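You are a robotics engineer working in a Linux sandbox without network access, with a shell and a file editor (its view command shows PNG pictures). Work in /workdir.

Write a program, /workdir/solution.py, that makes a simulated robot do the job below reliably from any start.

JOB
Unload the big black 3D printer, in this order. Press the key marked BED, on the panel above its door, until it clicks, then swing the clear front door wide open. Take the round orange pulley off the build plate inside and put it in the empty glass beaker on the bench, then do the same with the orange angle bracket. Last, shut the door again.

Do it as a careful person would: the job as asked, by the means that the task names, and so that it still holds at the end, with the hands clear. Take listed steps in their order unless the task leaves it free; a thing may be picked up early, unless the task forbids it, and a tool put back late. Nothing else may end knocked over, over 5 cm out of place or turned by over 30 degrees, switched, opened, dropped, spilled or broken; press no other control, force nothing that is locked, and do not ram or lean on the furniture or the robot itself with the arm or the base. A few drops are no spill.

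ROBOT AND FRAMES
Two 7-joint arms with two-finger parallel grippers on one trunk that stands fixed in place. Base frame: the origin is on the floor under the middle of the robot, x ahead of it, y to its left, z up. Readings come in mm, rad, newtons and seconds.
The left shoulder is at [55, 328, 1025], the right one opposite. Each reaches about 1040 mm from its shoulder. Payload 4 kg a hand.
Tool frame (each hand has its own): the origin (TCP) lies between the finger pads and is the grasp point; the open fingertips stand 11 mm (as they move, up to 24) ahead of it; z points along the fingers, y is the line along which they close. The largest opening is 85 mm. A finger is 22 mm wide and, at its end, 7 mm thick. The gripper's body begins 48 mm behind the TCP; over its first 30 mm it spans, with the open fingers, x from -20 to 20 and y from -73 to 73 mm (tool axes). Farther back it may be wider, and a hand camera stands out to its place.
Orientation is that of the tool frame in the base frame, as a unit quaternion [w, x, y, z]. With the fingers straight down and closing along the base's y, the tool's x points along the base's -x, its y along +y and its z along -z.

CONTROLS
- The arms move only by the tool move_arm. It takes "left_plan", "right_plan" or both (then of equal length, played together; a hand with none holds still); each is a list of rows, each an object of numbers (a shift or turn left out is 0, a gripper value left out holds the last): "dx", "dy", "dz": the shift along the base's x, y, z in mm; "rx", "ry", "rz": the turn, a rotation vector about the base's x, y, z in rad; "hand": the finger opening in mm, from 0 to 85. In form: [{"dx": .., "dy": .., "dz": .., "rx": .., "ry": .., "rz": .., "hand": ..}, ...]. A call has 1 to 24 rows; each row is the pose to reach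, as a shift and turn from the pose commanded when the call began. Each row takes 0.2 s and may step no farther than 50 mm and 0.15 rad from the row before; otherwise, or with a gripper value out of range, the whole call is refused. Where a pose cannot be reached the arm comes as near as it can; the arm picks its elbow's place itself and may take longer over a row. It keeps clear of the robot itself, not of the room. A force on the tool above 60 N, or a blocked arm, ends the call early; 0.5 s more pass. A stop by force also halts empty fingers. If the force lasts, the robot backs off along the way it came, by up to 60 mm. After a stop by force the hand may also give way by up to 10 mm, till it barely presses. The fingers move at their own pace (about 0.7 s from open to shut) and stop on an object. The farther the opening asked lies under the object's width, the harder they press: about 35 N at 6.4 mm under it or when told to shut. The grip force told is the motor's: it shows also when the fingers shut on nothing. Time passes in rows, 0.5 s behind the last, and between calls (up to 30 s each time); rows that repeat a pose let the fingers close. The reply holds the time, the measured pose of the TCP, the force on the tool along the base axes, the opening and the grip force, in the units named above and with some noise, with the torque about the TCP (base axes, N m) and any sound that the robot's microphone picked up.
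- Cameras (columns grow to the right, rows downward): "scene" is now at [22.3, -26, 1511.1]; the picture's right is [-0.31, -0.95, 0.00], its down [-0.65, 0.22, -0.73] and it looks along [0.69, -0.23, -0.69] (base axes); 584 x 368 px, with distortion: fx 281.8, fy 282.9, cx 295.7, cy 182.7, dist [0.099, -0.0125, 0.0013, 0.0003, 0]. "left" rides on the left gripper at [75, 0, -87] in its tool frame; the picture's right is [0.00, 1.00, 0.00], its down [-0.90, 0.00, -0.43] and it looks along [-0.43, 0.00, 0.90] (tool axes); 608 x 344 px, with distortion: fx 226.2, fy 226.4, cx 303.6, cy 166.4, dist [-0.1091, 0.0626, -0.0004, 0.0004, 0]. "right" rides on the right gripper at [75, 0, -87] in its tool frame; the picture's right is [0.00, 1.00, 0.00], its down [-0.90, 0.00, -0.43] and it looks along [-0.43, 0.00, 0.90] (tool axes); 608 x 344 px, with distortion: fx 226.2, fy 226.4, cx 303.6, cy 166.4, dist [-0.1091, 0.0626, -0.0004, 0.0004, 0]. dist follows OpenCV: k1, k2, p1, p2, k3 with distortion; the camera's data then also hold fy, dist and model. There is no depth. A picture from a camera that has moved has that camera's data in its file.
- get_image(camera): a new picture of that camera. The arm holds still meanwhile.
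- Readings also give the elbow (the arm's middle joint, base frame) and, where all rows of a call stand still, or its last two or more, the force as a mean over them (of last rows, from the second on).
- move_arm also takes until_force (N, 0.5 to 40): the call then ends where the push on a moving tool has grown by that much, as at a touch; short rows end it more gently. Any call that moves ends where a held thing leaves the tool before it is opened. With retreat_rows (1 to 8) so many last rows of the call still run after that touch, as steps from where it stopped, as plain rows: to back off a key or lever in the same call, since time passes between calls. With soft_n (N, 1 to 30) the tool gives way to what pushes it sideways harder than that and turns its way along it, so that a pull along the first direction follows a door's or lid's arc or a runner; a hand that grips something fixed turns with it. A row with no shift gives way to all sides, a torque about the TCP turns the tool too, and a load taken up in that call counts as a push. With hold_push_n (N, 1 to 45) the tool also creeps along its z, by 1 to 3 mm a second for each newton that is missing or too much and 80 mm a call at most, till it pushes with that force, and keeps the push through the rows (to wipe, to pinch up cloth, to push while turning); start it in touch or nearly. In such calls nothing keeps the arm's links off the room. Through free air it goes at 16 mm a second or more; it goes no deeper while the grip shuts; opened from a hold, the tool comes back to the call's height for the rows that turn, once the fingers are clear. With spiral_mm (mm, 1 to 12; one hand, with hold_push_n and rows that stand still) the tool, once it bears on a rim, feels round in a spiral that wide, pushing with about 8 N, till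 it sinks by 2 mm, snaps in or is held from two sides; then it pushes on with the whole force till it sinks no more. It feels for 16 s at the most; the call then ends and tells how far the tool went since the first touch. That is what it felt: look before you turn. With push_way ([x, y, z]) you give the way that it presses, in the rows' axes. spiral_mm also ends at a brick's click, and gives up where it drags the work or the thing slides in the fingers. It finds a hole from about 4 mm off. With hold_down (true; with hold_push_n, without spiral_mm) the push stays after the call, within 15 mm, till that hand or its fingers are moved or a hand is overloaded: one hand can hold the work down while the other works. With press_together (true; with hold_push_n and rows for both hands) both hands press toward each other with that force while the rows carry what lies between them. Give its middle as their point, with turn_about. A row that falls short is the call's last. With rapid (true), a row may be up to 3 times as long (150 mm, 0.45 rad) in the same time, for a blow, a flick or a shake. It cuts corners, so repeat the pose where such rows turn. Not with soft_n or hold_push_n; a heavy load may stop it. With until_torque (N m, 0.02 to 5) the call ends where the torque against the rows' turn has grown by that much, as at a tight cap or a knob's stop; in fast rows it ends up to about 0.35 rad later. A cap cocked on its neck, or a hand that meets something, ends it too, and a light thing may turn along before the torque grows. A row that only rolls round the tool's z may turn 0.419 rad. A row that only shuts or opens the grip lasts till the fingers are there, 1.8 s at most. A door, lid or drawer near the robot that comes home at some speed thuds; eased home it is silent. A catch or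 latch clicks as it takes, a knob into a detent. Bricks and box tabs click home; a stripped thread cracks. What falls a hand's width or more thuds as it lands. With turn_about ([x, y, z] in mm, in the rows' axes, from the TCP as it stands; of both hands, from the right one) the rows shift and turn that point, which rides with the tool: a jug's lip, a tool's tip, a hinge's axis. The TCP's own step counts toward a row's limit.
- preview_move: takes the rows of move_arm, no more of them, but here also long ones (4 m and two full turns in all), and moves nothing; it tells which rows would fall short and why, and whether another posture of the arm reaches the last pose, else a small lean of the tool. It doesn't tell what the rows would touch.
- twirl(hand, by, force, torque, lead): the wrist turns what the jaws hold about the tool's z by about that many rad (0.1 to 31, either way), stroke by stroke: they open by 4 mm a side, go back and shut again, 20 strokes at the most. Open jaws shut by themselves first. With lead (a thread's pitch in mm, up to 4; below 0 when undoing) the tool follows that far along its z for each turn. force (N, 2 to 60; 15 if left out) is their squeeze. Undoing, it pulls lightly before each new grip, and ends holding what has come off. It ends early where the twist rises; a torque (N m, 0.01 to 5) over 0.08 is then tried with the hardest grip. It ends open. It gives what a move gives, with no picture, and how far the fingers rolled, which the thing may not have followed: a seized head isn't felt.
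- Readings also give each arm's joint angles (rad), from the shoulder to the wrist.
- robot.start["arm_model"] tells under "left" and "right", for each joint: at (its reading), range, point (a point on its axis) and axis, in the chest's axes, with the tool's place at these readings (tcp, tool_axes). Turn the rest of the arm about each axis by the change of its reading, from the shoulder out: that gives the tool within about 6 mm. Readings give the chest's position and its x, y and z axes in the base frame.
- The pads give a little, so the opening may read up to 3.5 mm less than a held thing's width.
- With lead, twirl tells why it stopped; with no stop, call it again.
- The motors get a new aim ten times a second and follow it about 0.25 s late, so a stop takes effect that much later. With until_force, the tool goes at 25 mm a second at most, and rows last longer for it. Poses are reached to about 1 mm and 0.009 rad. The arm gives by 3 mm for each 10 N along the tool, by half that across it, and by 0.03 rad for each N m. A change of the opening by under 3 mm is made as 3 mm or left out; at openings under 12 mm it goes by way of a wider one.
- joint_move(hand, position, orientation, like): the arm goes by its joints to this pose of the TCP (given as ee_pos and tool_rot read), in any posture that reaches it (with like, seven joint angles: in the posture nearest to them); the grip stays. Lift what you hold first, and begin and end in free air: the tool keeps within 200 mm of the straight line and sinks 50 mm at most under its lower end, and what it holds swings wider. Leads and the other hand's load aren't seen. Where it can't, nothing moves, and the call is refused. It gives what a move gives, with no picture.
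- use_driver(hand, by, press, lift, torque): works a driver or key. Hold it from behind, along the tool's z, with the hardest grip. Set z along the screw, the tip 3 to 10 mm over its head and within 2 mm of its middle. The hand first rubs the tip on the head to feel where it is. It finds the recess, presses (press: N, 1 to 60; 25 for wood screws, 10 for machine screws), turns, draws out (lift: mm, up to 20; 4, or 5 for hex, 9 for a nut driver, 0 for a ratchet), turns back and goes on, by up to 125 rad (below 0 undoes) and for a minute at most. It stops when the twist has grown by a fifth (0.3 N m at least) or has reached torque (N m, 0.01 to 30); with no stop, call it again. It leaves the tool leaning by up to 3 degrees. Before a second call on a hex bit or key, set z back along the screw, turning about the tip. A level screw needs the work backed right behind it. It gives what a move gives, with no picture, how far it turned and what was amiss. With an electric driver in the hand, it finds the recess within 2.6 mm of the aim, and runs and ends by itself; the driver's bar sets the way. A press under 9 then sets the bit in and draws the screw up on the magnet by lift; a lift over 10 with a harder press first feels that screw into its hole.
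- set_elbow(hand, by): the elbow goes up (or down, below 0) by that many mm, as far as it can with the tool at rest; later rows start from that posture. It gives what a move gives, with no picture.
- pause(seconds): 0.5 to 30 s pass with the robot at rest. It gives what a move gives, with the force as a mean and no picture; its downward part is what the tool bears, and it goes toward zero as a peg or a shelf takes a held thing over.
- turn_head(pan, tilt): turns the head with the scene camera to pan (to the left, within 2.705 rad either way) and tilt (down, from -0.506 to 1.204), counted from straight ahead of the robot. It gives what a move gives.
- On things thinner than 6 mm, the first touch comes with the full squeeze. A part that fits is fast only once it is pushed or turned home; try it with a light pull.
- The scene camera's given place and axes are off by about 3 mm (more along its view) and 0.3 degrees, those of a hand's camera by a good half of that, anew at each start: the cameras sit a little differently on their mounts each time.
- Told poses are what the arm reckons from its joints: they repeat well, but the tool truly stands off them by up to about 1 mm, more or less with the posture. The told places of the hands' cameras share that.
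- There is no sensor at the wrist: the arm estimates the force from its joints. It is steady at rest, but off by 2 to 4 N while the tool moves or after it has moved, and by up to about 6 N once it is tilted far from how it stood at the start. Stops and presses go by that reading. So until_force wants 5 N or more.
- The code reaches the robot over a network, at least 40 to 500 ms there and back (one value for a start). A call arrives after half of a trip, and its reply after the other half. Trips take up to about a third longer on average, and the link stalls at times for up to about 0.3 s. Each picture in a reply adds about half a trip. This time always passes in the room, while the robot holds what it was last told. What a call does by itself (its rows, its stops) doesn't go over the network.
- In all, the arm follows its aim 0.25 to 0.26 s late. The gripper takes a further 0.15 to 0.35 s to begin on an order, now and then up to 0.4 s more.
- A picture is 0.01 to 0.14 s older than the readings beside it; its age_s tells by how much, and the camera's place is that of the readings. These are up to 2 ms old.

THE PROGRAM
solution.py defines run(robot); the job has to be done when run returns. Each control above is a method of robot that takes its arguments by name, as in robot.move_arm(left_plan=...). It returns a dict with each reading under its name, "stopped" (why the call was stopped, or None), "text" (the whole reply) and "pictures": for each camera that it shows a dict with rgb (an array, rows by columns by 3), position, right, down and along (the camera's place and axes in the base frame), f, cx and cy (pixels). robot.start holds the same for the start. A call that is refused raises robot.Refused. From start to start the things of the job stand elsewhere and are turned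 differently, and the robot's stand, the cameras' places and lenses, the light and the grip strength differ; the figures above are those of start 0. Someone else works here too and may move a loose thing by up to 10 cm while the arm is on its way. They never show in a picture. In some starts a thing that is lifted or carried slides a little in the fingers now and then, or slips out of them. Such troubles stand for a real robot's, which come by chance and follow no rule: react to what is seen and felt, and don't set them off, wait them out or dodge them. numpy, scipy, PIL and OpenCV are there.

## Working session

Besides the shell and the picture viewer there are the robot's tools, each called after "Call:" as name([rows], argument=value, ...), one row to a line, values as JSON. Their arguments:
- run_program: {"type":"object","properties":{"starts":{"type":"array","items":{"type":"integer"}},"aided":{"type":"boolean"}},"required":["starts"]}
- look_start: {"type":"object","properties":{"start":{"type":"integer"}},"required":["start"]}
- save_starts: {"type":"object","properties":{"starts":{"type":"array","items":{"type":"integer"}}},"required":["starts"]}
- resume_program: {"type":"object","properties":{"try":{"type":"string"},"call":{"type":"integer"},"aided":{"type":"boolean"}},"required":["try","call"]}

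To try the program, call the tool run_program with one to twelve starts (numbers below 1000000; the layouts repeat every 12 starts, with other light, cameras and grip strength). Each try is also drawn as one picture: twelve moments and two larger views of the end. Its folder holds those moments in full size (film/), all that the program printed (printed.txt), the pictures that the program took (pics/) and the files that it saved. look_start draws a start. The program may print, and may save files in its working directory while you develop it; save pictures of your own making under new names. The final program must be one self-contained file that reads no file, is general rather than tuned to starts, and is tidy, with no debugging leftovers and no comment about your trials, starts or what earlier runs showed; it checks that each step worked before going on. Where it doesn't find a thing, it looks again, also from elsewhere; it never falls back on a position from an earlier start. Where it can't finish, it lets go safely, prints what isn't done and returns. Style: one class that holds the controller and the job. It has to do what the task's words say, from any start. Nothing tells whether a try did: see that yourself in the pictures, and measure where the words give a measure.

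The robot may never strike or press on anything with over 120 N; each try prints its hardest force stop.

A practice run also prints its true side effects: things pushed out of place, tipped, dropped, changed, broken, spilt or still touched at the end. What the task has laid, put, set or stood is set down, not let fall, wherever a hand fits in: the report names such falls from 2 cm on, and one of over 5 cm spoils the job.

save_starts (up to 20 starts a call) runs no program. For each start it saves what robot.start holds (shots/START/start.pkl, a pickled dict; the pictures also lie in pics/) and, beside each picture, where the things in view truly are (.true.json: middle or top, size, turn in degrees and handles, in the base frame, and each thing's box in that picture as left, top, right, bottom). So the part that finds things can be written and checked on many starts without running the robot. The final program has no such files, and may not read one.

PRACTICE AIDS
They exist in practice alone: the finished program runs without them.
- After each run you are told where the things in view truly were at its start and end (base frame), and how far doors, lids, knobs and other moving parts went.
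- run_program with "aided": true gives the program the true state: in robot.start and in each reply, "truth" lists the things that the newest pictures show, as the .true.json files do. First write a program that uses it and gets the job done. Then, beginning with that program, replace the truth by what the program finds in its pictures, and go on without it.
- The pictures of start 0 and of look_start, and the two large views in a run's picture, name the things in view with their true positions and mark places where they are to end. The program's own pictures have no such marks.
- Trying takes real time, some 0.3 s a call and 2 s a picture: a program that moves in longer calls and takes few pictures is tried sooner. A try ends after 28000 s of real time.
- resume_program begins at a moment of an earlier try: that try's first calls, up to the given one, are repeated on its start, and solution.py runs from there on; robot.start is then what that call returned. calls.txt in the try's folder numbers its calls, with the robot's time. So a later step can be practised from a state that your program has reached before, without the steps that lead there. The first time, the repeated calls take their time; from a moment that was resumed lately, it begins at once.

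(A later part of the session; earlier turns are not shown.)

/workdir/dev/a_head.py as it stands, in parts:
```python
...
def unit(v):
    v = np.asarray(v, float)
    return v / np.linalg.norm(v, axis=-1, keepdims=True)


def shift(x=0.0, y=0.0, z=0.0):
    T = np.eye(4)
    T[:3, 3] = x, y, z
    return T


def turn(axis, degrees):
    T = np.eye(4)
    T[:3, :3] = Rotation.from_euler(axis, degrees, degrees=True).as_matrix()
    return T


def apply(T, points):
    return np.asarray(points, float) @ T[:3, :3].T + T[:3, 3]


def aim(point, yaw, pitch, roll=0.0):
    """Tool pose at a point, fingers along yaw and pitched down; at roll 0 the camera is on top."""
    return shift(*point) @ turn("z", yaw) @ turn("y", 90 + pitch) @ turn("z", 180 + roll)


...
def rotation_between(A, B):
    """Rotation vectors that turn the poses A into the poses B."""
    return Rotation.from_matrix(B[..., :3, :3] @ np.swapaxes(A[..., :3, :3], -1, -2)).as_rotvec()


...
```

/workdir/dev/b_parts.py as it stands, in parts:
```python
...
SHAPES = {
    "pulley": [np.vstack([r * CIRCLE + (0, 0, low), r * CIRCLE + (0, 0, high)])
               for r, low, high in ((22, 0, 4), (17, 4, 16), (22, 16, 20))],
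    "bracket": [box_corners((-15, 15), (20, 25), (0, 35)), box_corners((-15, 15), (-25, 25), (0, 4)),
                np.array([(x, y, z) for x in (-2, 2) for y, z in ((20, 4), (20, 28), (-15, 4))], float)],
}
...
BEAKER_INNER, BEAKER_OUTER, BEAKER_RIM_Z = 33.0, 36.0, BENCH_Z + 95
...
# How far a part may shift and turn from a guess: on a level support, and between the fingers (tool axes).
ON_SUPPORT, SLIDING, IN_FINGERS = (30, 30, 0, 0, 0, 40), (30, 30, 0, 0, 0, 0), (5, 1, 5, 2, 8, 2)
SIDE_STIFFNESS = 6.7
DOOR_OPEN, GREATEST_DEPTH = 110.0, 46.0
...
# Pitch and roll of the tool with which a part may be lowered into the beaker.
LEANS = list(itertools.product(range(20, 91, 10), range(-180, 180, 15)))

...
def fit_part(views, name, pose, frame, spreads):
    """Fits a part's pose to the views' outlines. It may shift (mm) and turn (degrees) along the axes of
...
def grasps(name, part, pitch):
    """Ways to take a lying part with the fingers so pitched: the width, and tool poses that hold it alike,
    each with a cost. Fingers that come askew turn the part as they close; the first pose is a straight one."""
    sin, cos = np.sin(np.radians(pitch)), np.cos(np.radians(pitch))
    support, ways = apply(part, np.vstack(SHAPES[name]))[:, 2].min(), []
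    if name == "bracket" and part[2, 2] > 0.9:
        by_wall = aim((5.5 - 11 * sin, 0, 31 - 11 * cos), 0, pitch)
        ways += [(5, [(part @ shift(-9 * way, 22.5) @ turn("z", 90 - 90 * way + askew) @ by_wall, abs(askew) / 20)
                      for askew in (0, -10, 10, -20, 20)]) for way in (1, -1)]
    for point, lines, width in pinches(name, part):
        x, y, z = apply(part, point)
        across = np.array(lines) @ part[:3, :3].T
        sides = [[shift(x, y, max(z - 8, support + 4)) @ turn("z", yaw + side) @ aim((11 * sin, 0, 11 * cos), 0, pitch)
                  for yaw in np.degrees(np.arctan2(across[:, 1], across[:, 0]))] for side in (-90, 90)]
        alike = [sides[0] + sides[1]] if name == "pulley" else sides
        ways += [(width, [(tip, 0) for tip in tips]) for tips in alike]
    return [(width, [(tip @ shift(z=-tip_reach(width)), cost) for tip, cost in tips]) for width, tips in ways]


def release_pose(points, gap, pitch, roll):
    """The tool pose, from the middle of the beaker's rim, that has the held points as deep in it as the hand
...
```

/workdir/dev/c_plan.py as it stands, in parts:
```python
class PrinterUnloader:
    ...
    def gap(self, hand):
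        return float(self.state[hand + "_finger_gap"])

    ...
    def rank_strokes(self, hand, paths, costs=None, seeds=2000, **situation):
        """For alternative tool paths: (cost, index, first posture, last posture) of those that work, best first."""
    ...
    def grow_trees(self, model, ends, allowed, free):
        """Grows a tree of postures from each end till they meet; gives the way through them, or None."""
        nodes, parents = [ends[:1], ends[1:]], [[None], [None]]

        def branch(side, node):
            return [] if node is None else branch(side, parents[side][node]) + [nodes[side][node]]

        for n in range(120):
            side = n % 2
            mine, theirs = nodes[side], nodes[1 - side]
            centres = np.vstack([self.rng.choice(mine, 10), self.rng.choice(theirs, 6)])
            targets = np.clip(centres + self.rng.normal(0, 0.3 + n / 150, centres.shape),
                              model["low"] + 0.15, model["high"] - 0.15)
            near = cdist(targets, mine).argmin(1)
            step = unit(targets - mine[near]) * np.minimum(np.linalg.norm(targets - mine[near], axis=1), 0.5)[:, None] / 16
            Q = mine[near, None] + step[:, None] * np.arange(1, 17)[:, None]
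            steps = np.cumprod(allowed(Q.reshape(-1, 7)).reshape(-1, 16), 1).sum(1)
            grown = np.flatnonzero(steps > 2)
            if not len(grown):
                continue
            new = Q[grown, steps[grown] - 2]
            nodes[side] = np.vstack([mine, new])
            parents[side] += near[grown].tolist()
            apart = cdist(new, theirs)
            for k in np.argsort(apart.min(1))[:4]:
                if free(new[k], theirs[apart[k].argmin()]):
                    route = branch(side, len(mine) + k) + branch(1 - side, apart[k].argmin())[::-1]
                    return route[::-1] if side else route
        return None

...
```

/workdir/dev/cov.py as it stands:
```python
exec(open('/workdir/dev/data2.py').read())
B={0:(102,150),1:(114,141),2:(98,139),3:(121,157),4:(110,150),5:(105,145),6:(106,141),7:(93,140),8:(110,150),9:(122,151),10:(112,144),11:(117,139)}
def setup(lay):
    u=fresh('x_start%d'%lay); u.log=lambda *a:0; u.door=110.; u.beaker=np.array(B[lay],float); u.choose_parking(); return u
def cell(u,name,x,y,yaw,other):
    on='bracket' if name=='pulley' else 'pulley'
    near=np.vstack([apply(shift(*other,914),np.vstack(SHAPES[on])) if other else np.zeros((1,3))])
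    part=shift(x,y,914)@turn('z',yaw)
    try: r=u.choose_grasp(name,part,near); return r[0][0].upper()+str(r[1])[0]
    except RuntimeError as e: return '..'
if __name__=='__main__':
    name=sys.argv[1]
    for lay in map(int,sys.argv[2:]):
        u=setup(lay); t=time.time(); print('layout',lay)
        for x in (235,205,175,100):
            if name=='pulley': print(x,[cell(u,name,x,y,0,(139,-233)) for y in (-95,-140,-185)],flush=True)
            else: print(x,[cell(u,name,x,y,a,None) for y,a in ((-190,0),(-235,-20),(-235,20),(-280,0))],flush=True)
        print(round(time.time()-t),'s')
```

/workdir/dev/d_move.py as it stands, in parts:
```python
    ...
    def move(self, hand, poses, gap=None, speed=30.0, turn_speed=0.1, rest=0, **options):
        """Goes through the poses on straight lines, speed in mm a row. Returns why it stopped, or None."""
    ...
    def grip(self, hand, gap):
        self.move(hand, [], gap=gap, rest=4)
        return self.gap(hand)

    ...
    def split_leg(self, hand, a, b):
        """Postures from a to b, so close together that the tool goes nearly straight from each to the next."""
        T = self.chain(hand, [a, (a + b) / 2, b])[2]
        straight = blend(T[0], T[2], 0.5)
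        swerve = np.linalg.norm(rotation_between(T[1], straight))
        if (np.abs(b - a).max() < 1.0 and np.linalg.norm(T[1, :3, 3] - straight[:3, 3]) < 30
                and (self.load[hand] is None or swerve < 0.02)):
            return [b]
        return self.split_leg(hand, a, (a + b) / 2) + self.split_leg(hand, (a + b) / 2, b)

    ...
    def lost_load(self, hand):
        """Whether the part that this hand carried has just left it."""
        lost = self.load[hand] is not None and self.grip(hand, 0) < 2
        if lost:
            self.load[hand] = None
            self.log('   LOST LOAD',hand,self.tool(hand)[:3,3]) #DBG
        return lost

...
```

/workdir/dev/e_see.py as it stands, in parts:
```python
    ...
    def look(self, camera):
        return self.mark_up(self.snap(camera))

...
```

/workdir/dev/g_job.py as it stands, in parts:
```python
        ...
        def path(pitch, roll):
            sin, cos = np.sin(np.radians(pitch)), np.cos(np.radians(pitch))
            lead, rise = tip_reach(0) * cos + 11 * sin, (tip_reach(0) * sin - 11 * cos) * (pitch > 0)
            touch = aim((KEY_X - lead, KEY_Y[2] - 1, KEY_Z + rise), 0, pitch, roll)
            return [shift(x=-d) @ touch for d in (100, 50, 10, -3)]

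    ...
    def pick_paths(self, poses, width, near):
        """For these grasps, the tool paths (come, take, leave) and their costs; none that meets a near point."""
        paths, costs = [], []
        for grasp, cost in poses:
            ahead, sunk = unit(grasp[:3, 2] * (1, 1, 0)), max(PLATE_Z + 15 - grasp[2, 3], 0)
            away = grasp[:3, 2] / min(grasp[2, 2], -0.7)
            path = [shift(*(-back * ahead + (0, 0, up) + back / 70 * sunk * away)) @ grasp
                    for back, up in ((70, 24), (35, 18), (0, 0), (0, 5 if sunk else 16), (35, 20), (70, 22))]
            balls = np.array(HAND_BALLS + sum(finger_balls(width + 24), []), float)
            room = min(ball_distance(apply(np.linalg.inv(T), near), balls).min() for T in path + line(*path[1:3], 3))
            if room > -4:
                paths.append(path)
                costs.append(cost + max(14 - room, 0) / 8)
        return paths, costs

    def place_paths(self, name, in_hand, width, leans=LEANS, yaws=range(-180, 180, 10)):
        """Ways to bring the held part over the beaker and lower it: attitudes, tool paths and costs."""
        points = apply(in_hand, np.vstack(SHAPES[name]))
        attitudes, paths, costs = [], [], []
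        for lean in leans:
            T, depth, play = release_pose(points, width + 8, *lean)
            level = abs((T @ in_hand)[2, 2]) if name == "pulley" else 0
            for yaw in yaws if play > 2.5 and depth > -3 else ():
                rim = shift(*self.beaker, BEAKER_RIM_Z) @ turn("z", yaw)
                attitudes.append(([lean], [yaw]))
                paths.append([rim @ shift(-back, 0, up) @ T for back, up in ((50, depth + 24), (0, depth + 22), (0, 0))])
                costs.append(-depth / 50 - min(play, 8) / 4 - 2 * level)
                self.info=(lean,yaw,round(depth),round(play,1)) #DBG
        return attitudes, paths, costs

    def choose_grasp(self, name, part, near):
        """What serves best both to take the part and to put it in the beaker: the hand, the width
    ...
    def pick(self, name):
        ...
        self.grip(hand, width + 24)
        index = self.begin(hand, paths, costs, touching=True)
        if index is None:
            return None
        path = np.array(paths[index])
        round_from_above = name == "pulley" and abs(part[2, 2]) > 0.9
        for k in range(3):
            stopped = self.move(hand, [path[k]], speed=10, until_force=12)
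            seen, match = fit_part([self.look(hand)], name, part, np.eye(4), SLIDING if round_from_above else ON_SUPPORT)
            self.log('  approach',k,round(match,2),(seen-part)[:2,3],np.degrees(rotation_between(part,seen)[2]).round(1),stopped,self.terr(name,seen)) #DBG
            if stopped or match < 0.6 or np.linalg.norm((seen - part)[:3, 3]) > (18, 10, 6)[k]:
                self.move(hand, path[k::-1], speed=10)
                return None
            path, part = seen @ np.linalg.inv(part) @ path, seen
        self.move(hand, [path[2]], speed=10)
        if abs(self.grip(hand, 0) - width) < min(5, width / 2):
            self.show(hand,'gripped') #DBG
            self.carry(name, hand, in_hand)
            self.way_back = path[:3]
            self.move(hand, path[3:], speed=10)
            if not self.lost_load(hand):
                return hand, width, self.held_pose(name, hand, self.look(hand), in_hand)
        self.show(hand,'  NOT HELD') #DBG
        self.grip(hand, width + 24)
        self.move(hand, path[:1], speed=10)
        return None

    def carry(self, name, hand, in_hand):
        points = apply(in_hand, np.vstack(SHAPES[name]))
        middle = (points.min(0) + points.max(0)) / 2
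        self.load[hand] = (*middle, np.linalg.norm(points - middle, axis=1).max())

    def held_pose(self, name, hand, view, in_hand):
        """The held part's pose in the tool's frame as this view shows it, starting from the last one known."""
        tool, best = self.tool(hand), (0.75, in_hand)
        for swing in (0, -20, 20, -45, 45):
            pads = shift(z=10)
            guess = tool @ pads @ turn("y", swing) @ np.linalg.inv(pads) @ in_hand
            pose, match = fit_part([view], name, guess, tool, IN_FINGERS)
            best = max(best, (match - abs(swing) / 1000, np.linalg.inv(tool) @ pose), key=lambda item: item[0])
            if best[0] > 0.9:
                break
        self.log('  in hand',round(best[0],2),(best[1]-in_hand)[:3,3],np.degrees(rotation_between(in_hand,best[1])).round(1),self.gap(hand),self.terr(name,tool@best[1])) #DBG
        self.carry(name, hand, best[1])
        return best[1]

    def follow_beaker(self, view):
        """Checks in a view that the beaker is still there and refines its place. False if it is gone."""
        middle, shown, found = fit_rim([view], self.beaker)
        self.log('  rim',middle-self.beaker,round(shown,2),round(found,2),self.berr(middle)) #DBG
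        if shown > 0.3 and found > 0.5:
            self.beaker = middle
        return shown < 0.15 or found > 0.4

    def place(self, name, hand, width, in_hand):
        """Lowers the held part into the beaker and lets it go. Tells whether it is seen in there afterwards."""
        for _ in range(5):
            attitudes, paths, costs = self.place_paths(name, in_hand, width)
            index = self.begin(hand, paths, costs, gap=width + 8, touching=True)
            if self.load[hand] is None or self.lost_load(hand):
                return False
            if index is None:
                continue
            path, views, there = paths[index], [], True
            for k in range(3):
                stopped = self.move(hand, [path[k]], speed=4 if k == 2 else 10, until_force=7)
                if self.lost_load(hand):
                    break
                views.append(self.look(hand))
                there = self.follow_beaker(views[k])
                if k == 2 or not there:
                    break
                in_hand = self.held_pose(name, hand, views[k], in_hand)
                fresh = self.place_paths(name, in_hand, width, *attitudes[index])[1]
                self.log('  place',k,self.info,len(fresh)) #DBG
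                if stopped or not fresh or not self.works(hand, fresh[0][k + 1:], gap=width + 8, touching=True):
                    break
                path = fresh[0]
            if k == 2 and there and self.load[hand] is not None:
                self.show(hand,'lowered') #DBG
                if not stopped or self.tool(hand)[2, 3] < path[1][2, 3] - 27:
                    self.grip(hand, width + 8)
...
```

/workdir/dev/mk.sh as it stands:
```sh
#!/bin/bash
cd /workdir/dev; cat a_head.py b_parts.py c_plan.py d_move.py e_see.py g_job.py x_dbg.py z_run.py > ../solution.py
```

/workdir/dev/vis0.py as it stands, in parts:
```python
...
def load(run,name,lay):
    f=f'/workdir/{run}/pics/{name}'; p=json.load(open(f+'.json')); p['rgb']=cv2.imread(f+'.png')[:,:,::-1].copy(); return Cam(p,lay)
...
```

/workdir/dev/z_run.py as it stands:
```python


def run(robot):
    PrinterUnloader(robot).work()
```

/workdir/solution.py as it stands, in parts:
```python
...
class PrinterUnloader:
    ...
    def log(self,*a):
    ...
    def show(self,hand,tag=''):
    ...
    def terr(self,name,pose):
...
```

```bash
cd /workdir/dev && mkdir -p bak023 && cp a_head.py b_parts.py c_plan.py d_move.py e_see.py g_job.py bak023/ && python3 - <<'EOF'
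import re
def sub(f,a,b):
    s=open(f).read(); assert s.count(a)==1,(f,a,s.count(a)); open(f,'w').write(s.replace(a,b))

sub('b_parts.py','''(30, 30, 0, 0, 0, 0), (5, 1, 5, 2, 8, 2)
''','''(30, 30, 0, 0, 0, 0), (5, 1, 5, 3, 10, 3)
# Ways in which a held part may have slipped: along the tool's x and z, and round the pads in degrees.
SLIPS = [(x, z, swing) for swing in (0, -20, 20, -45, 45) for x, z in ((0, 0), (-12, 0), (0, -12), (-12, 8), (10, 0))]
''')
sub('b_parts.py','''        by_wall = aim((5.5 - 11 * sin, 0, 31 - 11 * cos), 0, pitch)
''','''        by_wall = aim((7, 0, 28), 0, pitch) @ shift(-1.5, 0, -0.7)
''')
sub('b_parts.py','''        sides = [[shift(x, y, max(z - 8, support + 4)) @ turn("z", yaw + side) @ aim((11 * sin, 0, 11 * cos), 0, pitch)
                  for yaw in np.degrees(np.arctan2(across[:, 1], across[:, 0]))] for side in (-90, 90)]
''','''        tip = aim((2.5 + 11 * sin, 0, 11 * cos), 0, pitch)
        sides = [[shift(x, y, max(z - 8, support + 3)) @ turn("z", yaw + side) @ tip
                  for yaw in np.degrees(np.arctan2(across[:, 1], across[:, 0]))] for side in (-90, 90)]
''')
sub('d_move.py','swerve < 0.02)','swerve < 0.035)')
sub('g_job.py','''                    for back, up in ((70, 24), (35, 18), (0, 0), (0, 5 if sunk else 16), (35, 20), (70, 22))]''',
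'''                    for back, up in ((70, 24), (35, 18), (0, 0), (0, 5 if sunk else 34), (35, 32), (70, 30))]''')
sub('g_job.py','''            for yaw in yaws if play > 2.5 and depth > -3 else ():
                rim = shift(*self.beaker, BEAKER_RIM_Z) @ turn("z", yaw)
                attitudes.append(([lean], [yaw]))
                paths.append([rim @ shift(-back, 0, up) @ T for back, up in ((50, depth + 24), (0, depth + 22), (0, 0))])
                costs.append(-depth / 50 - min(play, 8) / 4 - 2 * level)
''','''            above = max(depth + 22, 12)
            for yaw in yaws if play > 2.5 and depth > -15 else ():
                rim = shift(*self.beaker, BEAKER_RIM_Z) @ turn("z", yaw)
                attitudes.append(([lean], [yaw]))
                paths.append([rim @ shift(-back, 0, up) @ T for back, up in ((50, above + 2), (0, above), (0, 0))])
                costs.append(max(-depth / 50, -depth / 10) - min(play, 8) / 4 - 2 * level)
''')
s=open('g_job.py').read()
a=s.index('        self.move(hand, [path[2]], speed=10)\n        if abs(self.grip'); b=s.index('    def follow_beaker')
s=s[:a]+'''        self.move(hand, [path[2]], speed=10)
        if round_from_above:
            self.reach_down(hand, path[2], width)
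        self.way_back = path[:1:-1]
        in_hand = self.lift(name, hand, width, in_hand, path[3])
        if in_hand is None:
            self.show(hand,'  NOT HELD') #DBG
            self.grip(hand, width + 24)
        self.move(hand, path[3:], speed=10)
        return None if in_hand is None else (hand, width, in_hand)

    def reach_down(self, hand, grasp, width):
        """Lowers the nearly shut fingers till they feel the support, so that they take the part's whole height."""
        self.grip(hand, width + 5)
        self.move(hand, [shift(z=-7) @ grasp], speed=0.5, until_force=5)
        self.show(hand,'  felt %.1f'%(self.tool(hand)-grasp)[2,3]) #DBG
        self.move(hand, [shift(z=(self.tool(hand) - grasp)[2, 3] + 0.8) @ grasp])

    def lift(self, name, hand, width, in_hand, lifted):
        """Shuts the fingers and lifts the part. Gives its pose in the tool's frame if it is held well.
        If it has slipped, it is lowered onto its support again."""
        grasp = self.tool(hand)
        if abs(self.grip(hand, 0) - width) > min(5, width / 2):
            return None
        self.show(hand,'gripped') #DBG
        self.carry(name, hand, in_hand)
        self.move(hand, [lifted], speed=10)
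        if self.lost_load(hand):
            return None
        seen = self.held_pose(name, hand, self.look(hand), in_hand)
        if seen is not None and np.linalg.norm(apply(seen - in_hand, (0, 0, 10))) < 8:
            return seen
        self.log('  SET BACK') #DBG
        self.move(hand, [grasp], speed=3, until_force=6)
        self.load[hand] = None
        return None

    def carry(self, name, hand, in_hand):
        points = apply(in_hand, np.vstack(SHAPES[name]))
        middle = (points.min(0) + points.max(0)) / 2
        self.load[hand] = (*middle, np.linalg.norm(points - middle, axis=1).max())

    def held_pose(self, name, hand, view, in_hand):
        """The held part's pose in the tool's frame as this view shows it, starting from the last one known.
        None if no pose fits."""
        tool, best = self.tool(hand), (0.7, None)
        for x, z, swing in SLIPS:
            guess = tool @ shift(x, 0, z + 10) @ turn("y", swing) @ shift(z=-10) @ in_hand
            pose, match = fit_part([view], name, guess, tool, IN_FINGERS)
            doubt = (abs(swing) + np.hypot(x, z)) / 1000
            best = max(best, (match - doubt, np.linalg.inv(tool) @ pose), key=lambda item: item[0])
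            if best[0] > 0.9:
                break
        if best[1] is None: self.log('  in hand 0.0 NO FIT',self.gap(hand)) #DBG
        if best[1] is not None:
            self.log('  in hand',round(best[0],2),apply(best[1]-in_hand,(0,0,10)),np.degrees(rotation_between(in_hand,best[1])).round(1),self.gap(hand),self.terr(name,tool@best[1])) #DBG
            self.carry(name, hand, best[1])
        return best[1]

'''+s[b:]
s=s.replace('''                in_hand = self.held_pose(name, hand, views[k], in_hand)
''','''                seen = self.held_pose(name, hand, views[k], in_hand)
                in_hand = in_hand if seen is None else seen
''')
s=s.replace('''            seen, match = fit_part([self.look(hand)], name, part, np.eye(4), SLIDING if round_from_above else ON_SUPPORT)
''','''            spreads = SLIDING if round_from_above else ON_SUPPORT
            seen, match = fit_part([self.look(hand)], name, part, np.eye(4), spreads)
''')
open('g_job.py','w').write(s)
sub('c_plan.py','''            step = unit(targets - mine[near]) * np.minimum(np.linalg.norm(targets - mine[near], axis=1), 0.5)[:, None] / 16
''','''            way = targets - mine[near]
            step = unit(way) * np.minimum(np.linalg.norm(way, axis=1), 0.5)[:, None] / 16
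''')
EOF
./mk.sh; grep -v '#DBG' ../solution.py | awk 'length>120' | head; cat data2.py | head -30; cat t44.py
```

```text
        self.log(f"{tag} {hand} P{T[:3,3].round(1)} F{self.force(hand).round(1)} gap {self.gap(hand)} gf {s[hand+'_grip_force']} stop {str(s['stopped'])[:90]}")
        with open('snaps.pkl','ab') as w: pickle.dump(dict(p=p,cam=cam,tag=tag,known=dict(self.known),seen=list(o),state={k:v for k,v in self.state.items() if k not in('pictures','text','truth')},to_base=self.to_base,door=self.door,load=dict(self.load),mounts=dict(self.mounts),beaker=self.beaker),w)
        self.log('   truth',{n[-8:]:(apply(self.to_room,t['centre']).round(0).tolist(),t.get('now',t.get('tilt'))) for n,t in self.seen.items() if n in('printed pulley','printed bracket','lab beaker')})
        D=min((np.linalg.inv(shift(*p)@turn('z',y))@self.to_base for p,y in LAY.values()),key=lambda D:np.abs(D-np.eye(4)).sum())
        self.log('  printer err',(apply(D,PANEL_MIDDLE)-PANEL_MIDDLE)[:2].round(1),round(np.degrees(np.arctan2(D[1,0],D[0,0])),2))
        return '' if t is None else 'err %s tilt %s/%.0f'%((apply(pose,(0,0,10 if name=='pulley' else 17.5))-apply(self.to_room,t['centre'])).round(1),t['tilt'],np.degrees(np.arccos(np.clip(pose[2,2],-1,1))))
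LAY={0:((531,-207),0),1:((731,143),0),2:((681,93),0),3:((631,143),0),4:((631,143),0),5:((681,93),0),6:((522,158),45),7:((581,93),0),8:((631,143),0),9:((486,264),45),10:((486,194),45),11:((416,264),45)}
import pickle,time,types,sys,glob,os
os.chdir('/workdir/dev')
exec(''.join(open(f).read() for f in('a_head.py','b_parts.py','c_plan.py','d_move.py','e_see.py','g_job.py','x_dbg.py')))
def snaps(run):
    out=[]
    with open(f'/workdir/runs/{run}/snaps.pkl','rb') as f:
        while True:
            try: d=pickle.load(f)
            except EOFError: break
            d['run']=run; d['k']=len(out); out.append(d)
    return out
def runs(pat='015_*'): return sorted(p.split('/')[-2] for p in glob.glob(f'/workdir/runs/{pat}/snaps.pkl'))
def shot(d):
    p=dict(d['p']); p['rgb']=cv2.imdecode(p['rgb'],1); return PrinterUnloader.as_shot(p,d['cam'])
def trueframe(run):
    (x,y),yaw=LAY[int(run.split('start')[1])%12]; return shift(x,y)@turn('z',yaw)
def fresh(run):
    u=PrinterUnloader(types.SimpleNamespace(start=pickle.load(open(f"../shots/{int(run.split('start')[1])%12}/start.pkl",'rb')))); u.set_printer(trueframe(run)); u.log=print; return u
def perr(u,run):
    D=np.linalg.inv(trueframe(run))@u.to_base; return np.r_[(apply(D,PANEL_MIDDLE)-PANEL_MIDDLE)[:2],np.degrees(np.arctan2(D[1,0],D[0,0]))].round(2)
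def save(f,im): cv2.imwrite('/workdir/pics/'+f,np.ascontiguousarray(im[:,:,::-1]))
def vw(u,d):
    u.state.update(d['state']); return u.mark_up(shot(d))
def truepose(u,d,name):
    t=d['known']['printed '+name]; return u.to_room@shift(*t['centre'])@turn('z',t['yaw']+90)@shift(z=-t['size'][2]/2)
def draw(v,name=None,pose=None,rim=None,sc=2):
    im=(255*v['rgb']).astype('uint8'); im[v['hidden']]//=2; im=cv2.resize(im,None,fx=sc,fy=sc)
    for o in v['outlines']:
        p=((o+.5)*sc).astype(int); im[p[:,1],p[:,0]]=(0,255,0)
    if pose is not None:
__name__='x'; exec(open('/workdir/dev/data2.py').read())
import re
for run in runs(sys.argv[1]+'_*'):
    u=fresh(run); calls=[l.split() for l in open(f'../runs/{run}/calls.txt') if l[0].isdigit()]
    hops=[l.split() for l in open(f'../runs/{run}/hops.txt')]
    jm=[(float(c[1]),float(p[1])) for p,c in zip(calls,calls[1:]) if c[3]=='joint_move' and len(c)==4]
    if len(jm)!=len(hops): print(run,len(jm),len(hops)); continue
    out=[]; t0=None
    for l in open(f'../runs/{run}/log.txt'):
        if l[0]!='[': continue
        t=float(l[1:l.index(']')])
        if 'gripped' in l: t0=t
        if ('lowered' in l or 'LOST' in l) and t0:
            ks=[k for k,(a,b) in enumerate(jm) if t0<a<=t]
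            if ks:
                h=hops[ks[0]][0]; Q=np.array([hops[k][8:] for k in ks],float); P=u.chain(h,Q)[2][:,:3,3]
                out.append('%s %d hops %.0fs of %.0fs, %.1f m, dq %.1f'%(h[0],len(ks),jm[ks[-1]][0]-jm[ks[0]][0]+1.5,t-t0,np.linalg.norm(np.diff(P,axis=0),axis=1).sum()/1000+.1,np.abs(np.diff(Q,axis=0)).max(1).sum()))
            t0=None
    print(run,' | '.join(out))
```

```bash
cd /workdir/dev && export OMP_NUM_THREADS=1 OPENBLAS_NUM_THREADS=1; (python3 mock.py 0 1 2 3 6 7 > m1.txt 2>&1 &  python3 mock.py 9 10 11 9:1 10:1 11:1 > m2.txt 2>&1; wait); cat m1.txt m2.txt | cut -c1-260
```

```text
== 0 87 hops 34 s sw>55: 3 max 59 57 [(right,25),(right,70),(right,110.0)]|right|((40,0),-10,1,10.1)|right|((20,45),-20,39,7.8)|[(right,55),(right,0.0)]
== 1 78 hops 40 s sw>55: 1 max 61 61 [(left,25),(right,70),(left,110.0)]|left|((50,0),0,6,8.9)|left|((20,60),-20,43,9.6)|[(left,0.0)]
== 2 113 hops 51 s sw>55: 1 max 60 64 [(left,25),(right,70),(left,110.0)]|left|((50,0),-10,5,9.1)|left|((20,60),-40,43,9.6)|[(left,0.0)]
== 3 112 hops 44 s sw>55: 0 max 53 47 [(left,25),(right,70),(left,110.0)]|left|((30,0),-10,1,10.2)|left|((20,75),-30,44,9.3)|[(left,70),(right,25),(left,0.0)]
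== 6 119 hops 45 s sw>55: 0 max 49 54 [(right,25),(left,55),(left,110.0)]|right|((50,0),-10,6,8.9)|right|((50,45),-10,46,3.6)|[(right,55),(left,25),(right,0.0)]
== 7 112 hops 48 s sw>55: 0 max 53 50 [(left,25),(right,70),(left,110.0)]|left|((60,0),0,8,8.8)|left|((20,60),-40,43,9.6)|[(left,70),(right,25),(left,0.0)]
== 9 106 hops 40 s sw>55: 1 max 62 67 [(left,40),(left,110.0)]|left|((60,0),10,9,8.8)|left|((50,30),10,46,3.8)|[(right,70),(right,40),(right,0.0)]
== 10 122 hops 42 s sw>55: 0 max 44 43 [(right,25),(left,55),(left,110.0)]|left|((60,-15),0,6,8.8)|right|((40,60),-10,46,5.3)|[(left,55),(right,0.0)]
== 11 98 hops 44 s sw>55: 0 max 53 47 [(left,25),(left,110.0)]|left|((70,0),0,10,8.9)|left|NOSTROKEleft0|((50,30),-170,42,3.3)|[(left,25),(left,0.0)]
== 9:1 140 hops 49 s sw>55: 0 max 51 52 [(right,25),(left,55),(right,110.0)]|left|((60,-15),10,5,8.8)|left|((50,30),10,42,3.3)|[(left,40),(right,0.0)]
== 10:1 118 hops 49 s sw>55: 0 max 51 43 [(right,55),(left,110.0)]|right|((50,-15),-10,3,8.8)|right|((40,60),-10,46,5.3)|[(left,55),(right,0.0)]
== 11:1 104 hops 43 s sw>55: 0 max 53 48 [(left,25),(left,110.0)]|left|((70,15),0,8,8.8)|left|((50,15),-160,29,3.0)|[(left,40),(left,0.0)]
```

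```bash
cd /workdir/dev && export OMP_NUM_THREADS=1 OPENBLAS_NUM_THREADS=1; cat > t50.py <<'EOF'
__name__='x'; exec(open('/workdir/dev/cov.py').read())
for lay in map(int,sys.argv[1:]):
    u=setup(lay)
    for name,part in (('pulley',shift(139,-143,914)),('bracket',shift(139,-233,914))):
        hand,width,ih,paths,costs=u.choose_grasp(name,part,np.zeros((1,3)))
        out=[]
        for x,z,sw in ((0,0,0),(-8,3,-12),(-15,6,-23),(-8,3,12),(0,-13,0),(-5,-8,-20),(0,0,-40)):
            i2=shift(x,0,z+10)@turn('y',sw)@shift(z=-10)@ih
            att,ways,c=u.place_paths(name,i2,width)
            r=u.rank_strokes(hand,ways,c,2500,gap=width+8,touching=True,partner_parked=True) if ways else []
            if r:
                l=att[r[0][1]][0][0]; T,d,p=release_pose(apply(i2,np.vstack(SHAPES[name])),width+8,*l)
                out.append('%d:%d/%.0f'%(len(r),d,p))
            else: out.append('--')
        print(lay,name[0],hand[0],'pitch %.0f'%np.degrees(np.arcsin(-paths[0][2][2,2])),' '.join(out),flush=True)
EOF
(python3 t50.py 0 1 2 3 6 > m1.txt 2>&1 &  python3 t50.py 7 9 10 11 > m2.txt 2>&1; wait); cat m1.txt m2.txt | cut -c1-200
```

```text
0 p r pitch 29 910:3/9 909:12/9 842:16/9 908:12/9 771:-4/9 805:6/9 902:10/9
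0 b r pitch 34 124:46/8 94:45/9 123:45/8 168:46/9 152:43/8 95:46/6 68:42/6
1 p l pitch 29 959:6/9 933:9/11 726:21/9 1001:9/10 848:-3/10 879:4/9 958:9/9
1 b l pitch 25 287:39/8 293:45/8 307:46/7 265:41/8 294:37/10 280:40/7 302:45/5
2 p l pitch 29 1646:2/10 1593:12/9 1257:21/9 1544:10/9 1445:-3/10 1354:4/9 1563:9/9
2 b l pitch 25 373:44/9 319:45/8 338:46/7 384:46/8 331:37/10 315:44/7 376:45/5
3 p l pitch 29 867:3/9 913:9/11 683:21/9 955:13/9 730:-3/10 757:4/9 849:3/9
3 b l pitch 29 251:44/10 225:46/9 293:46/7 251:41/8 181:37/10 235:44/8 316:41/5
6 p r pitch 29 261:2/9 313:9/9 280:24/9 311:9/9 235:-2/9 250:2/9 226:10/9
6 b r pitch 29 40:46/5 23:46/6 5:46/5 55:41/8 44:41/7 18:46/5 19:45/5
7 p l pitch 29 1655:9/9 1696:9/11 1380:23/9 1731:6/9 1596:-4/9 1623:6/9 1682:9/9
7 b l pitch 25 353:43/10 281:46/8 303:46/7 334:46/8 309:37/10 301:40/7 293:45/5
9 p l pitch 34 379:7/9 432:9/9 415:23/9 429:5/9 356:-3/9 415:0/9 404:0/9
9 b l pitch 29 22:42/3 -- -- 39:46/3 30:46/3 -- --
10 p l pitch 34 588:3/9 572:12/9 565:17/9 625:7/9 573:-1/9 619:2/9 579:6/9
10 b r pitch 25 5:46/3 2:46/3 1:46/4 11:46/4 4:28/3 -- 5:-6/4
11 p l pitch 34 364:10/9 344:16/9 339:22/9 324:13/9 333:-1/9 338:2/9 341:6/9
11 b l pitch 29 2:42/3 -- -- 9:46/3 -- -- --
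```

```bash
cd /workdir/dev && export OMP_NUM_THREADS=1 OPENBLAS_NUM_THREADS=1; cat > t51.py <<'EOF'
__name__='x'; exec(open('/workdir/dev/cov.py').read())
part=shift(139,-233,914)
ih=np.linalg.inv(grasps('bracket',part,29)[0][1][0][0])@part
if sys.argv[1]=='p':
  for sw in (0,-20,20):
    i2=shift(0,0,10)@turn('y',sw)@shift(z=-10)@ih
    print('swing',sw,'rolls',list(range(-30,181,15)))
    for p in range(30,91,10):
        print(p,' '.join('%3.0f/%4.1f'%release_pose(apply(i2,np.vstack(SHAPES['bracket'])),13,p,r)[1:] for r in range(-30,181,15)))
else:
  for lay,hand in [(int(a[:-1]),{'l':'left','r':'right'}[a[-1]]) for a in sys.argv[1:]]:
    u=setup(lay); print(lay,hand,'reachable yaws per pitch x roll',list(range(0,181,15)))
    for p in range(30,71,10):
        row=[]
        for roll in range(0,181,15):
            T,depth,play=release_pose(apply(ih,np.vstack(SHAPES['bracket'])),13,p,roll)
            yaws=list(range(-180,180,10))
            ways=[[shift(*u.beaker,BEAKER_RIM_Z)@turn('z',y)@shift(-b,0,up)@T for b,up in((50,depth+24),(0,depth+22),(0,0))] for y in yaws]
            r=u.rank_strokes(hand,ways,None,800,gap=13,touching=True,partner_parked=True)
            row.append('%2d'%len({x[1] for x in r}))
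        print(p,' '.join(row),flush=True)
EOF
python3 t51.py p; (python3 t51.py 9l 11l > m1.txt 2>&1 &  python3 t51.py 10l 10r > m2.txt 2>&1; wait); cat m1.txt m2.txt | cut -c1-200
```

```text
swing 0 rolls [-30, -15, 0, 15, 30, 45, 60, 75, 90, 105, 120, 135, 150, 165, 180]
30   8/-0.8  10/ 0.8  12/ 3.7  26/ 4.0  42/ 4.9  46/ 6.2  46/ 7.4  46/ 7.1  46/ 4.7  44/ 1.8  35/-0.3  25/-1.0  14/ 0.1   7/ 0.4   5/-0.8
40  12/-0.9  14/ 0.1  16/ 2.2  29/ 3.8  46/ 4.1  46/ 4.7  46/ 5.3  46/ 4.7  46/ 2.8  46/ 0.8  42/-0.6  30/-1.0  19/ 0.0   8/ 1.4   6/-0.1
50  16/-1.0  18/-0.4  19/ 0.8  30/ 2.2  42/ 3.3  46/ 3.6  46/ 3.4  46/ 2.5  46/ 1.3  46/-0.0  40/-0.9  31/-0.9  21/-0.0  11/ 1.7   7/ 1.0
60  19/-1.0  20/-0.8  21/-0.2  29/ 0.5  37/ 1.1  45/ 1.4  46/ 1.3  46/ 0.8  46/ 0.1  44/-0.6  38/-1.0  30/-0.9  22/-0.2  15/ 1.1   7/ 2.3
70  21/-0.9  22/-1.0  23/-0.8  28/-0.6  33/-0.4  37/-0.2  41/-0.3  42/-0.5  41/-0.7  38/-1.0  33/-1.0  29/-0.8  23/-0.3  18/ 0.4  13/ 1.2
80  22/-0.8  23/-1.0  23/-1.0  26/-1.0  28/-1.0  30/-1.0  32/-1.0  32/-1.0  32/-1.0  30/-1.0  28/-0.9  26/-0.7  23/-0.5  21/-0.2  18/ 0.1
90  22/-0.7  22/-0.7  22/-0.7  22/-0.7  22/-0.7  22/-0.7  22/-0.7  22/-0.7  22/-0.7  22/-0.7  22/-0.7  22/-0.7  22/-0.7  22/-0.7  22/-0.7
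swing -20 rolls [-30, -15, 0, 15, 30, 45, 60, 75, 90, 105, 120, 135, 150, 165, 180]
30  14/-0.9  18/-0.7  20/ 0.8  35/ 2.8  46/ 3.9  46/ 4.7  46/ 5.3  46/ 4.6  45/ 2.8  35/ 0.6  21/-0.7  10/-0.9   0/ 0.0   2/-1.0  -2/-0.7
40  17/-0.7  19/-1.0  22/-0.2  34/ 1.0  46/ 2.3  46/ 2.9  46/ 2.8  46/ 2.1  46/ 0.9  38/-0.3  23/-1.0  13/-0.7   3/ 0.6   5/-0.6   1/-1.0
50  18/-0.4  20/-1.0  22/-0.8  32/-0.3  42/ 0.4  46/ 0.8  46/ 0.8  46/ 0.3  46/-0.3  39/-0.9  25/-1.0  15/-0.3   6/ 0.9   7/ 0.0   4/-0.8
60  18/-0.0  20/-0.7  22/-1.0  29/-0.9  36/-0.7  42/-0.6  46/-0.6  44/-0.7  40/-0.9  34/-1.0  25/-0.7  16/ 0.1   9/ 1.4   9/ 0.9   7/-0.1
70  18/ 0.4  19/-0.3  20/-0.7  25/-0.9  30/-1.0  33/-1.0  35/-1.0  35/-1.0  33/-0.9  29/-0.7  24/-0.2  18/ 0.5  13/ 1.5  10/ 1.9   9/ 1.0
80  17/ 0.8  17/ 0.4  18/ 0.1  20/-0.2  22/-0.3  24/-0.4  25/-0.4  25/-0.3  24/-0.2  23/ 0.1  20/ 0.5  18/ 0.9  15/ 1.4  12/ 2.0  10/ 2.3
90  15/ 1.2  15/ 1.2  15/ 1.2  15/ 1.2  15/ 1.2  15/ 1.2  15/ 1.2  15/ 1.2  15/ 1.2  15/ 1.2  15/ 1.2  15/ 1.2  15/ 1.2  15/ 1.2  15/ 1.2
swing 20 rolls [-30, -15, 0, 15, 30, 45, 60, 75, 90, 105, 120, 135, 150, 165, 180]
30   5/-1.0   7/-0.5   9/ 1.1  22/ 3.4  32/ 4.3  38/ 6.2  42/ 9.5  46/ 9.4  46/ 7.2  46/ 3.6  45/ 0.7  38/-0.9  28/-0.7  15/ 1.1   8/ 1.0
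40   6/-0.6   8/ 0.5  10/ 2.5  21/ 3.8  33/ 4.5  43/ 6.2  46/ 6.9  46/ 6.9  46/ 5.4  46/ 2.8  46/ 0.5  42/-0.8  30/-0.8  18/ 0.4   7/ 2.3
50   9/-0.2  10/ 1.4  11/ 3.7  21/ 3.8  33/ 4.2  46/ 4.7  46/ 5.0  46/ 5.0  46/ 3.9  46/ 2.0  46/ 0.2  41/-0.8  31/-0.9  22/-0.2  12/ 1.2
60  14/-0.4  15/ 0.7  16/ 2.2  23/ 3.5  33/ 3.8  46/ 3.9  46/ 3.9  46/ 3.5  46/ 2.5  46/ 1.2  46/-0.0  39/-0.8  32/-1.0  24/-0.7  16/ 0.1
70  19/-0.5  19/ 0.1  19/ 0.8  25/ 1.5  30/ 2.0  36/ 2.2  41/ 2.1  44/ 1.7  46/ 1.0  43/ 0.3  40/-0.3  35/-0.8  31/-1.0  25/-0.9  20/-0.7
80  22/-0.7  22/-0.5  23/-0.2  25/ 0.0  28/ 0.2  30/ 0.2  32/ 0.2  34/ 0.1  35/-0.1  34/-0.4  33/-0.6  31/-0.8  28/-0.9  26/-1.0  23/-1.0
90  25/-0.8  25/-0.8  25/-0.8  25/-0.8  25/-0.8  25/-0.8  25/-0.8  25/-0.8  25/-0.8  25/-0.8  25/-0.8  25/-0.8  25/-0.8  25/-0.8  25/-0.8
9 left reachable yaws per pitch x roll [0, 15, 30, 45, 60, 75, 90, 105, 120, 135, 150, 165, 180]
30  0  0  0  0  0  0  0  0  0  0  0  0  0
40  0  0  0  0  0  0  0  0  0  0  0  0  0
50  2  2  2  3  2  1  0  0  1  1  2  1  1
60  3  3  3  3  2  0  0  1  3  4  4  4  4
70  2  1  0  2  2  0  0  1  2  3  5  5  5
11 left reachable yaws per pitch x roll [0, 15, 30, 45, 60, 75, 90, 105, 120, 135, 150, 165, 180]
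30  0  0  0  0  0  0  0  0  0  0  0  0  0
40  0  0  0  0  0  0  0  0  0  0  0  0  0
50  2  2  1  0  0  0  0  0  0  2  1  0  1
60  5  4  4  2  0  0  0  0  0  2  2  2  1
70  3  2  4  3  0  0  0  1  3  5  6  5  5
10 left reachable yaws per pitch x roll [0, 15, 30, 45, 60, 75, 90, 105, 120, 135, 150, 165, 180]
30  0  0  0  0  0  0  0  0  0  0  0  0  0
40  0  0  0  1  0  0  0  0  0  0  0  0  0
50  4  4  4  2  1  0  0  0  0  1  2  2  2
60  4  3  5  4  3  0  1  2  3  5  4  6  6
70  4  2  4  3  2  0  0  1  2  5  5  6  5
10 right reachable yaws per pitch x roll [0, 15, 30, 45, 60, 75, 90, 105, 120, 135, 150, 165, 180]
30  0  0  0  0  0  0  0  0  0  0  0  0  0
40  1  1  1  2  1  1  1  1  1  1  1  2  2
50  3  2  2  2  2  1  1  1  1  2  2  3  3
60  3  2  3  1  1  0  0  0  0  1  2  3  3
70  0  0  0  0  0  0  0  0  0  0  0  0  0
```

```bash
cd /workdir/dev && python3 - <<'EOF'
def sub(f,a,b):
    s=open(f).read(); assert s.count(a)==1,(f,a,s.count(a)); open(f,'w').write(s.replace(a,b))
sub('b_parts.py','LEANS = list(itertools.product(range(20, 91, 10), range(-180, 180, 15)))','LEANS = list(itertools.product((20, 30, 40, 45, 50, 55, 60, 70, 80, 90), range(-180, 180, 15)))')
sub('g_job.py','''    def place_paths(self, name, in_hand, width, leans=LEANS, yaws=range(-180, 180, 10)):''','''    def place_paths(self, name, in_hand, width, least_play=2.5, leans=LEANS, yaws=range(-180, 180, 10)):''')
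sub('g_job.py','if play > 2.5 and depth > -15','if play > least_play and depth > -15')
sub('g_job.py','''        for _ in range(5):
            attitudes, paths, costs = self.place_paths(name, in_hand, width)
''','''        for least_play in (2.5, 2.5, 1.5, 0.7, 0.7, 0, 0):
            attitudes, paths, costs = self.place_paths(name, in_hand, width, least_play)
''')
sub('g_job.py','self.place_paths(name, in_hand, width, *attitudes[index])[1]','self.place_paths(name, in_hand, width, least_play - 0.6, *attitudes[index])[1]')
EOF
./mk.sh; python3 -c "import ast;ast.parse(open('../solution.py').read())"
```

```text
(no output)
```

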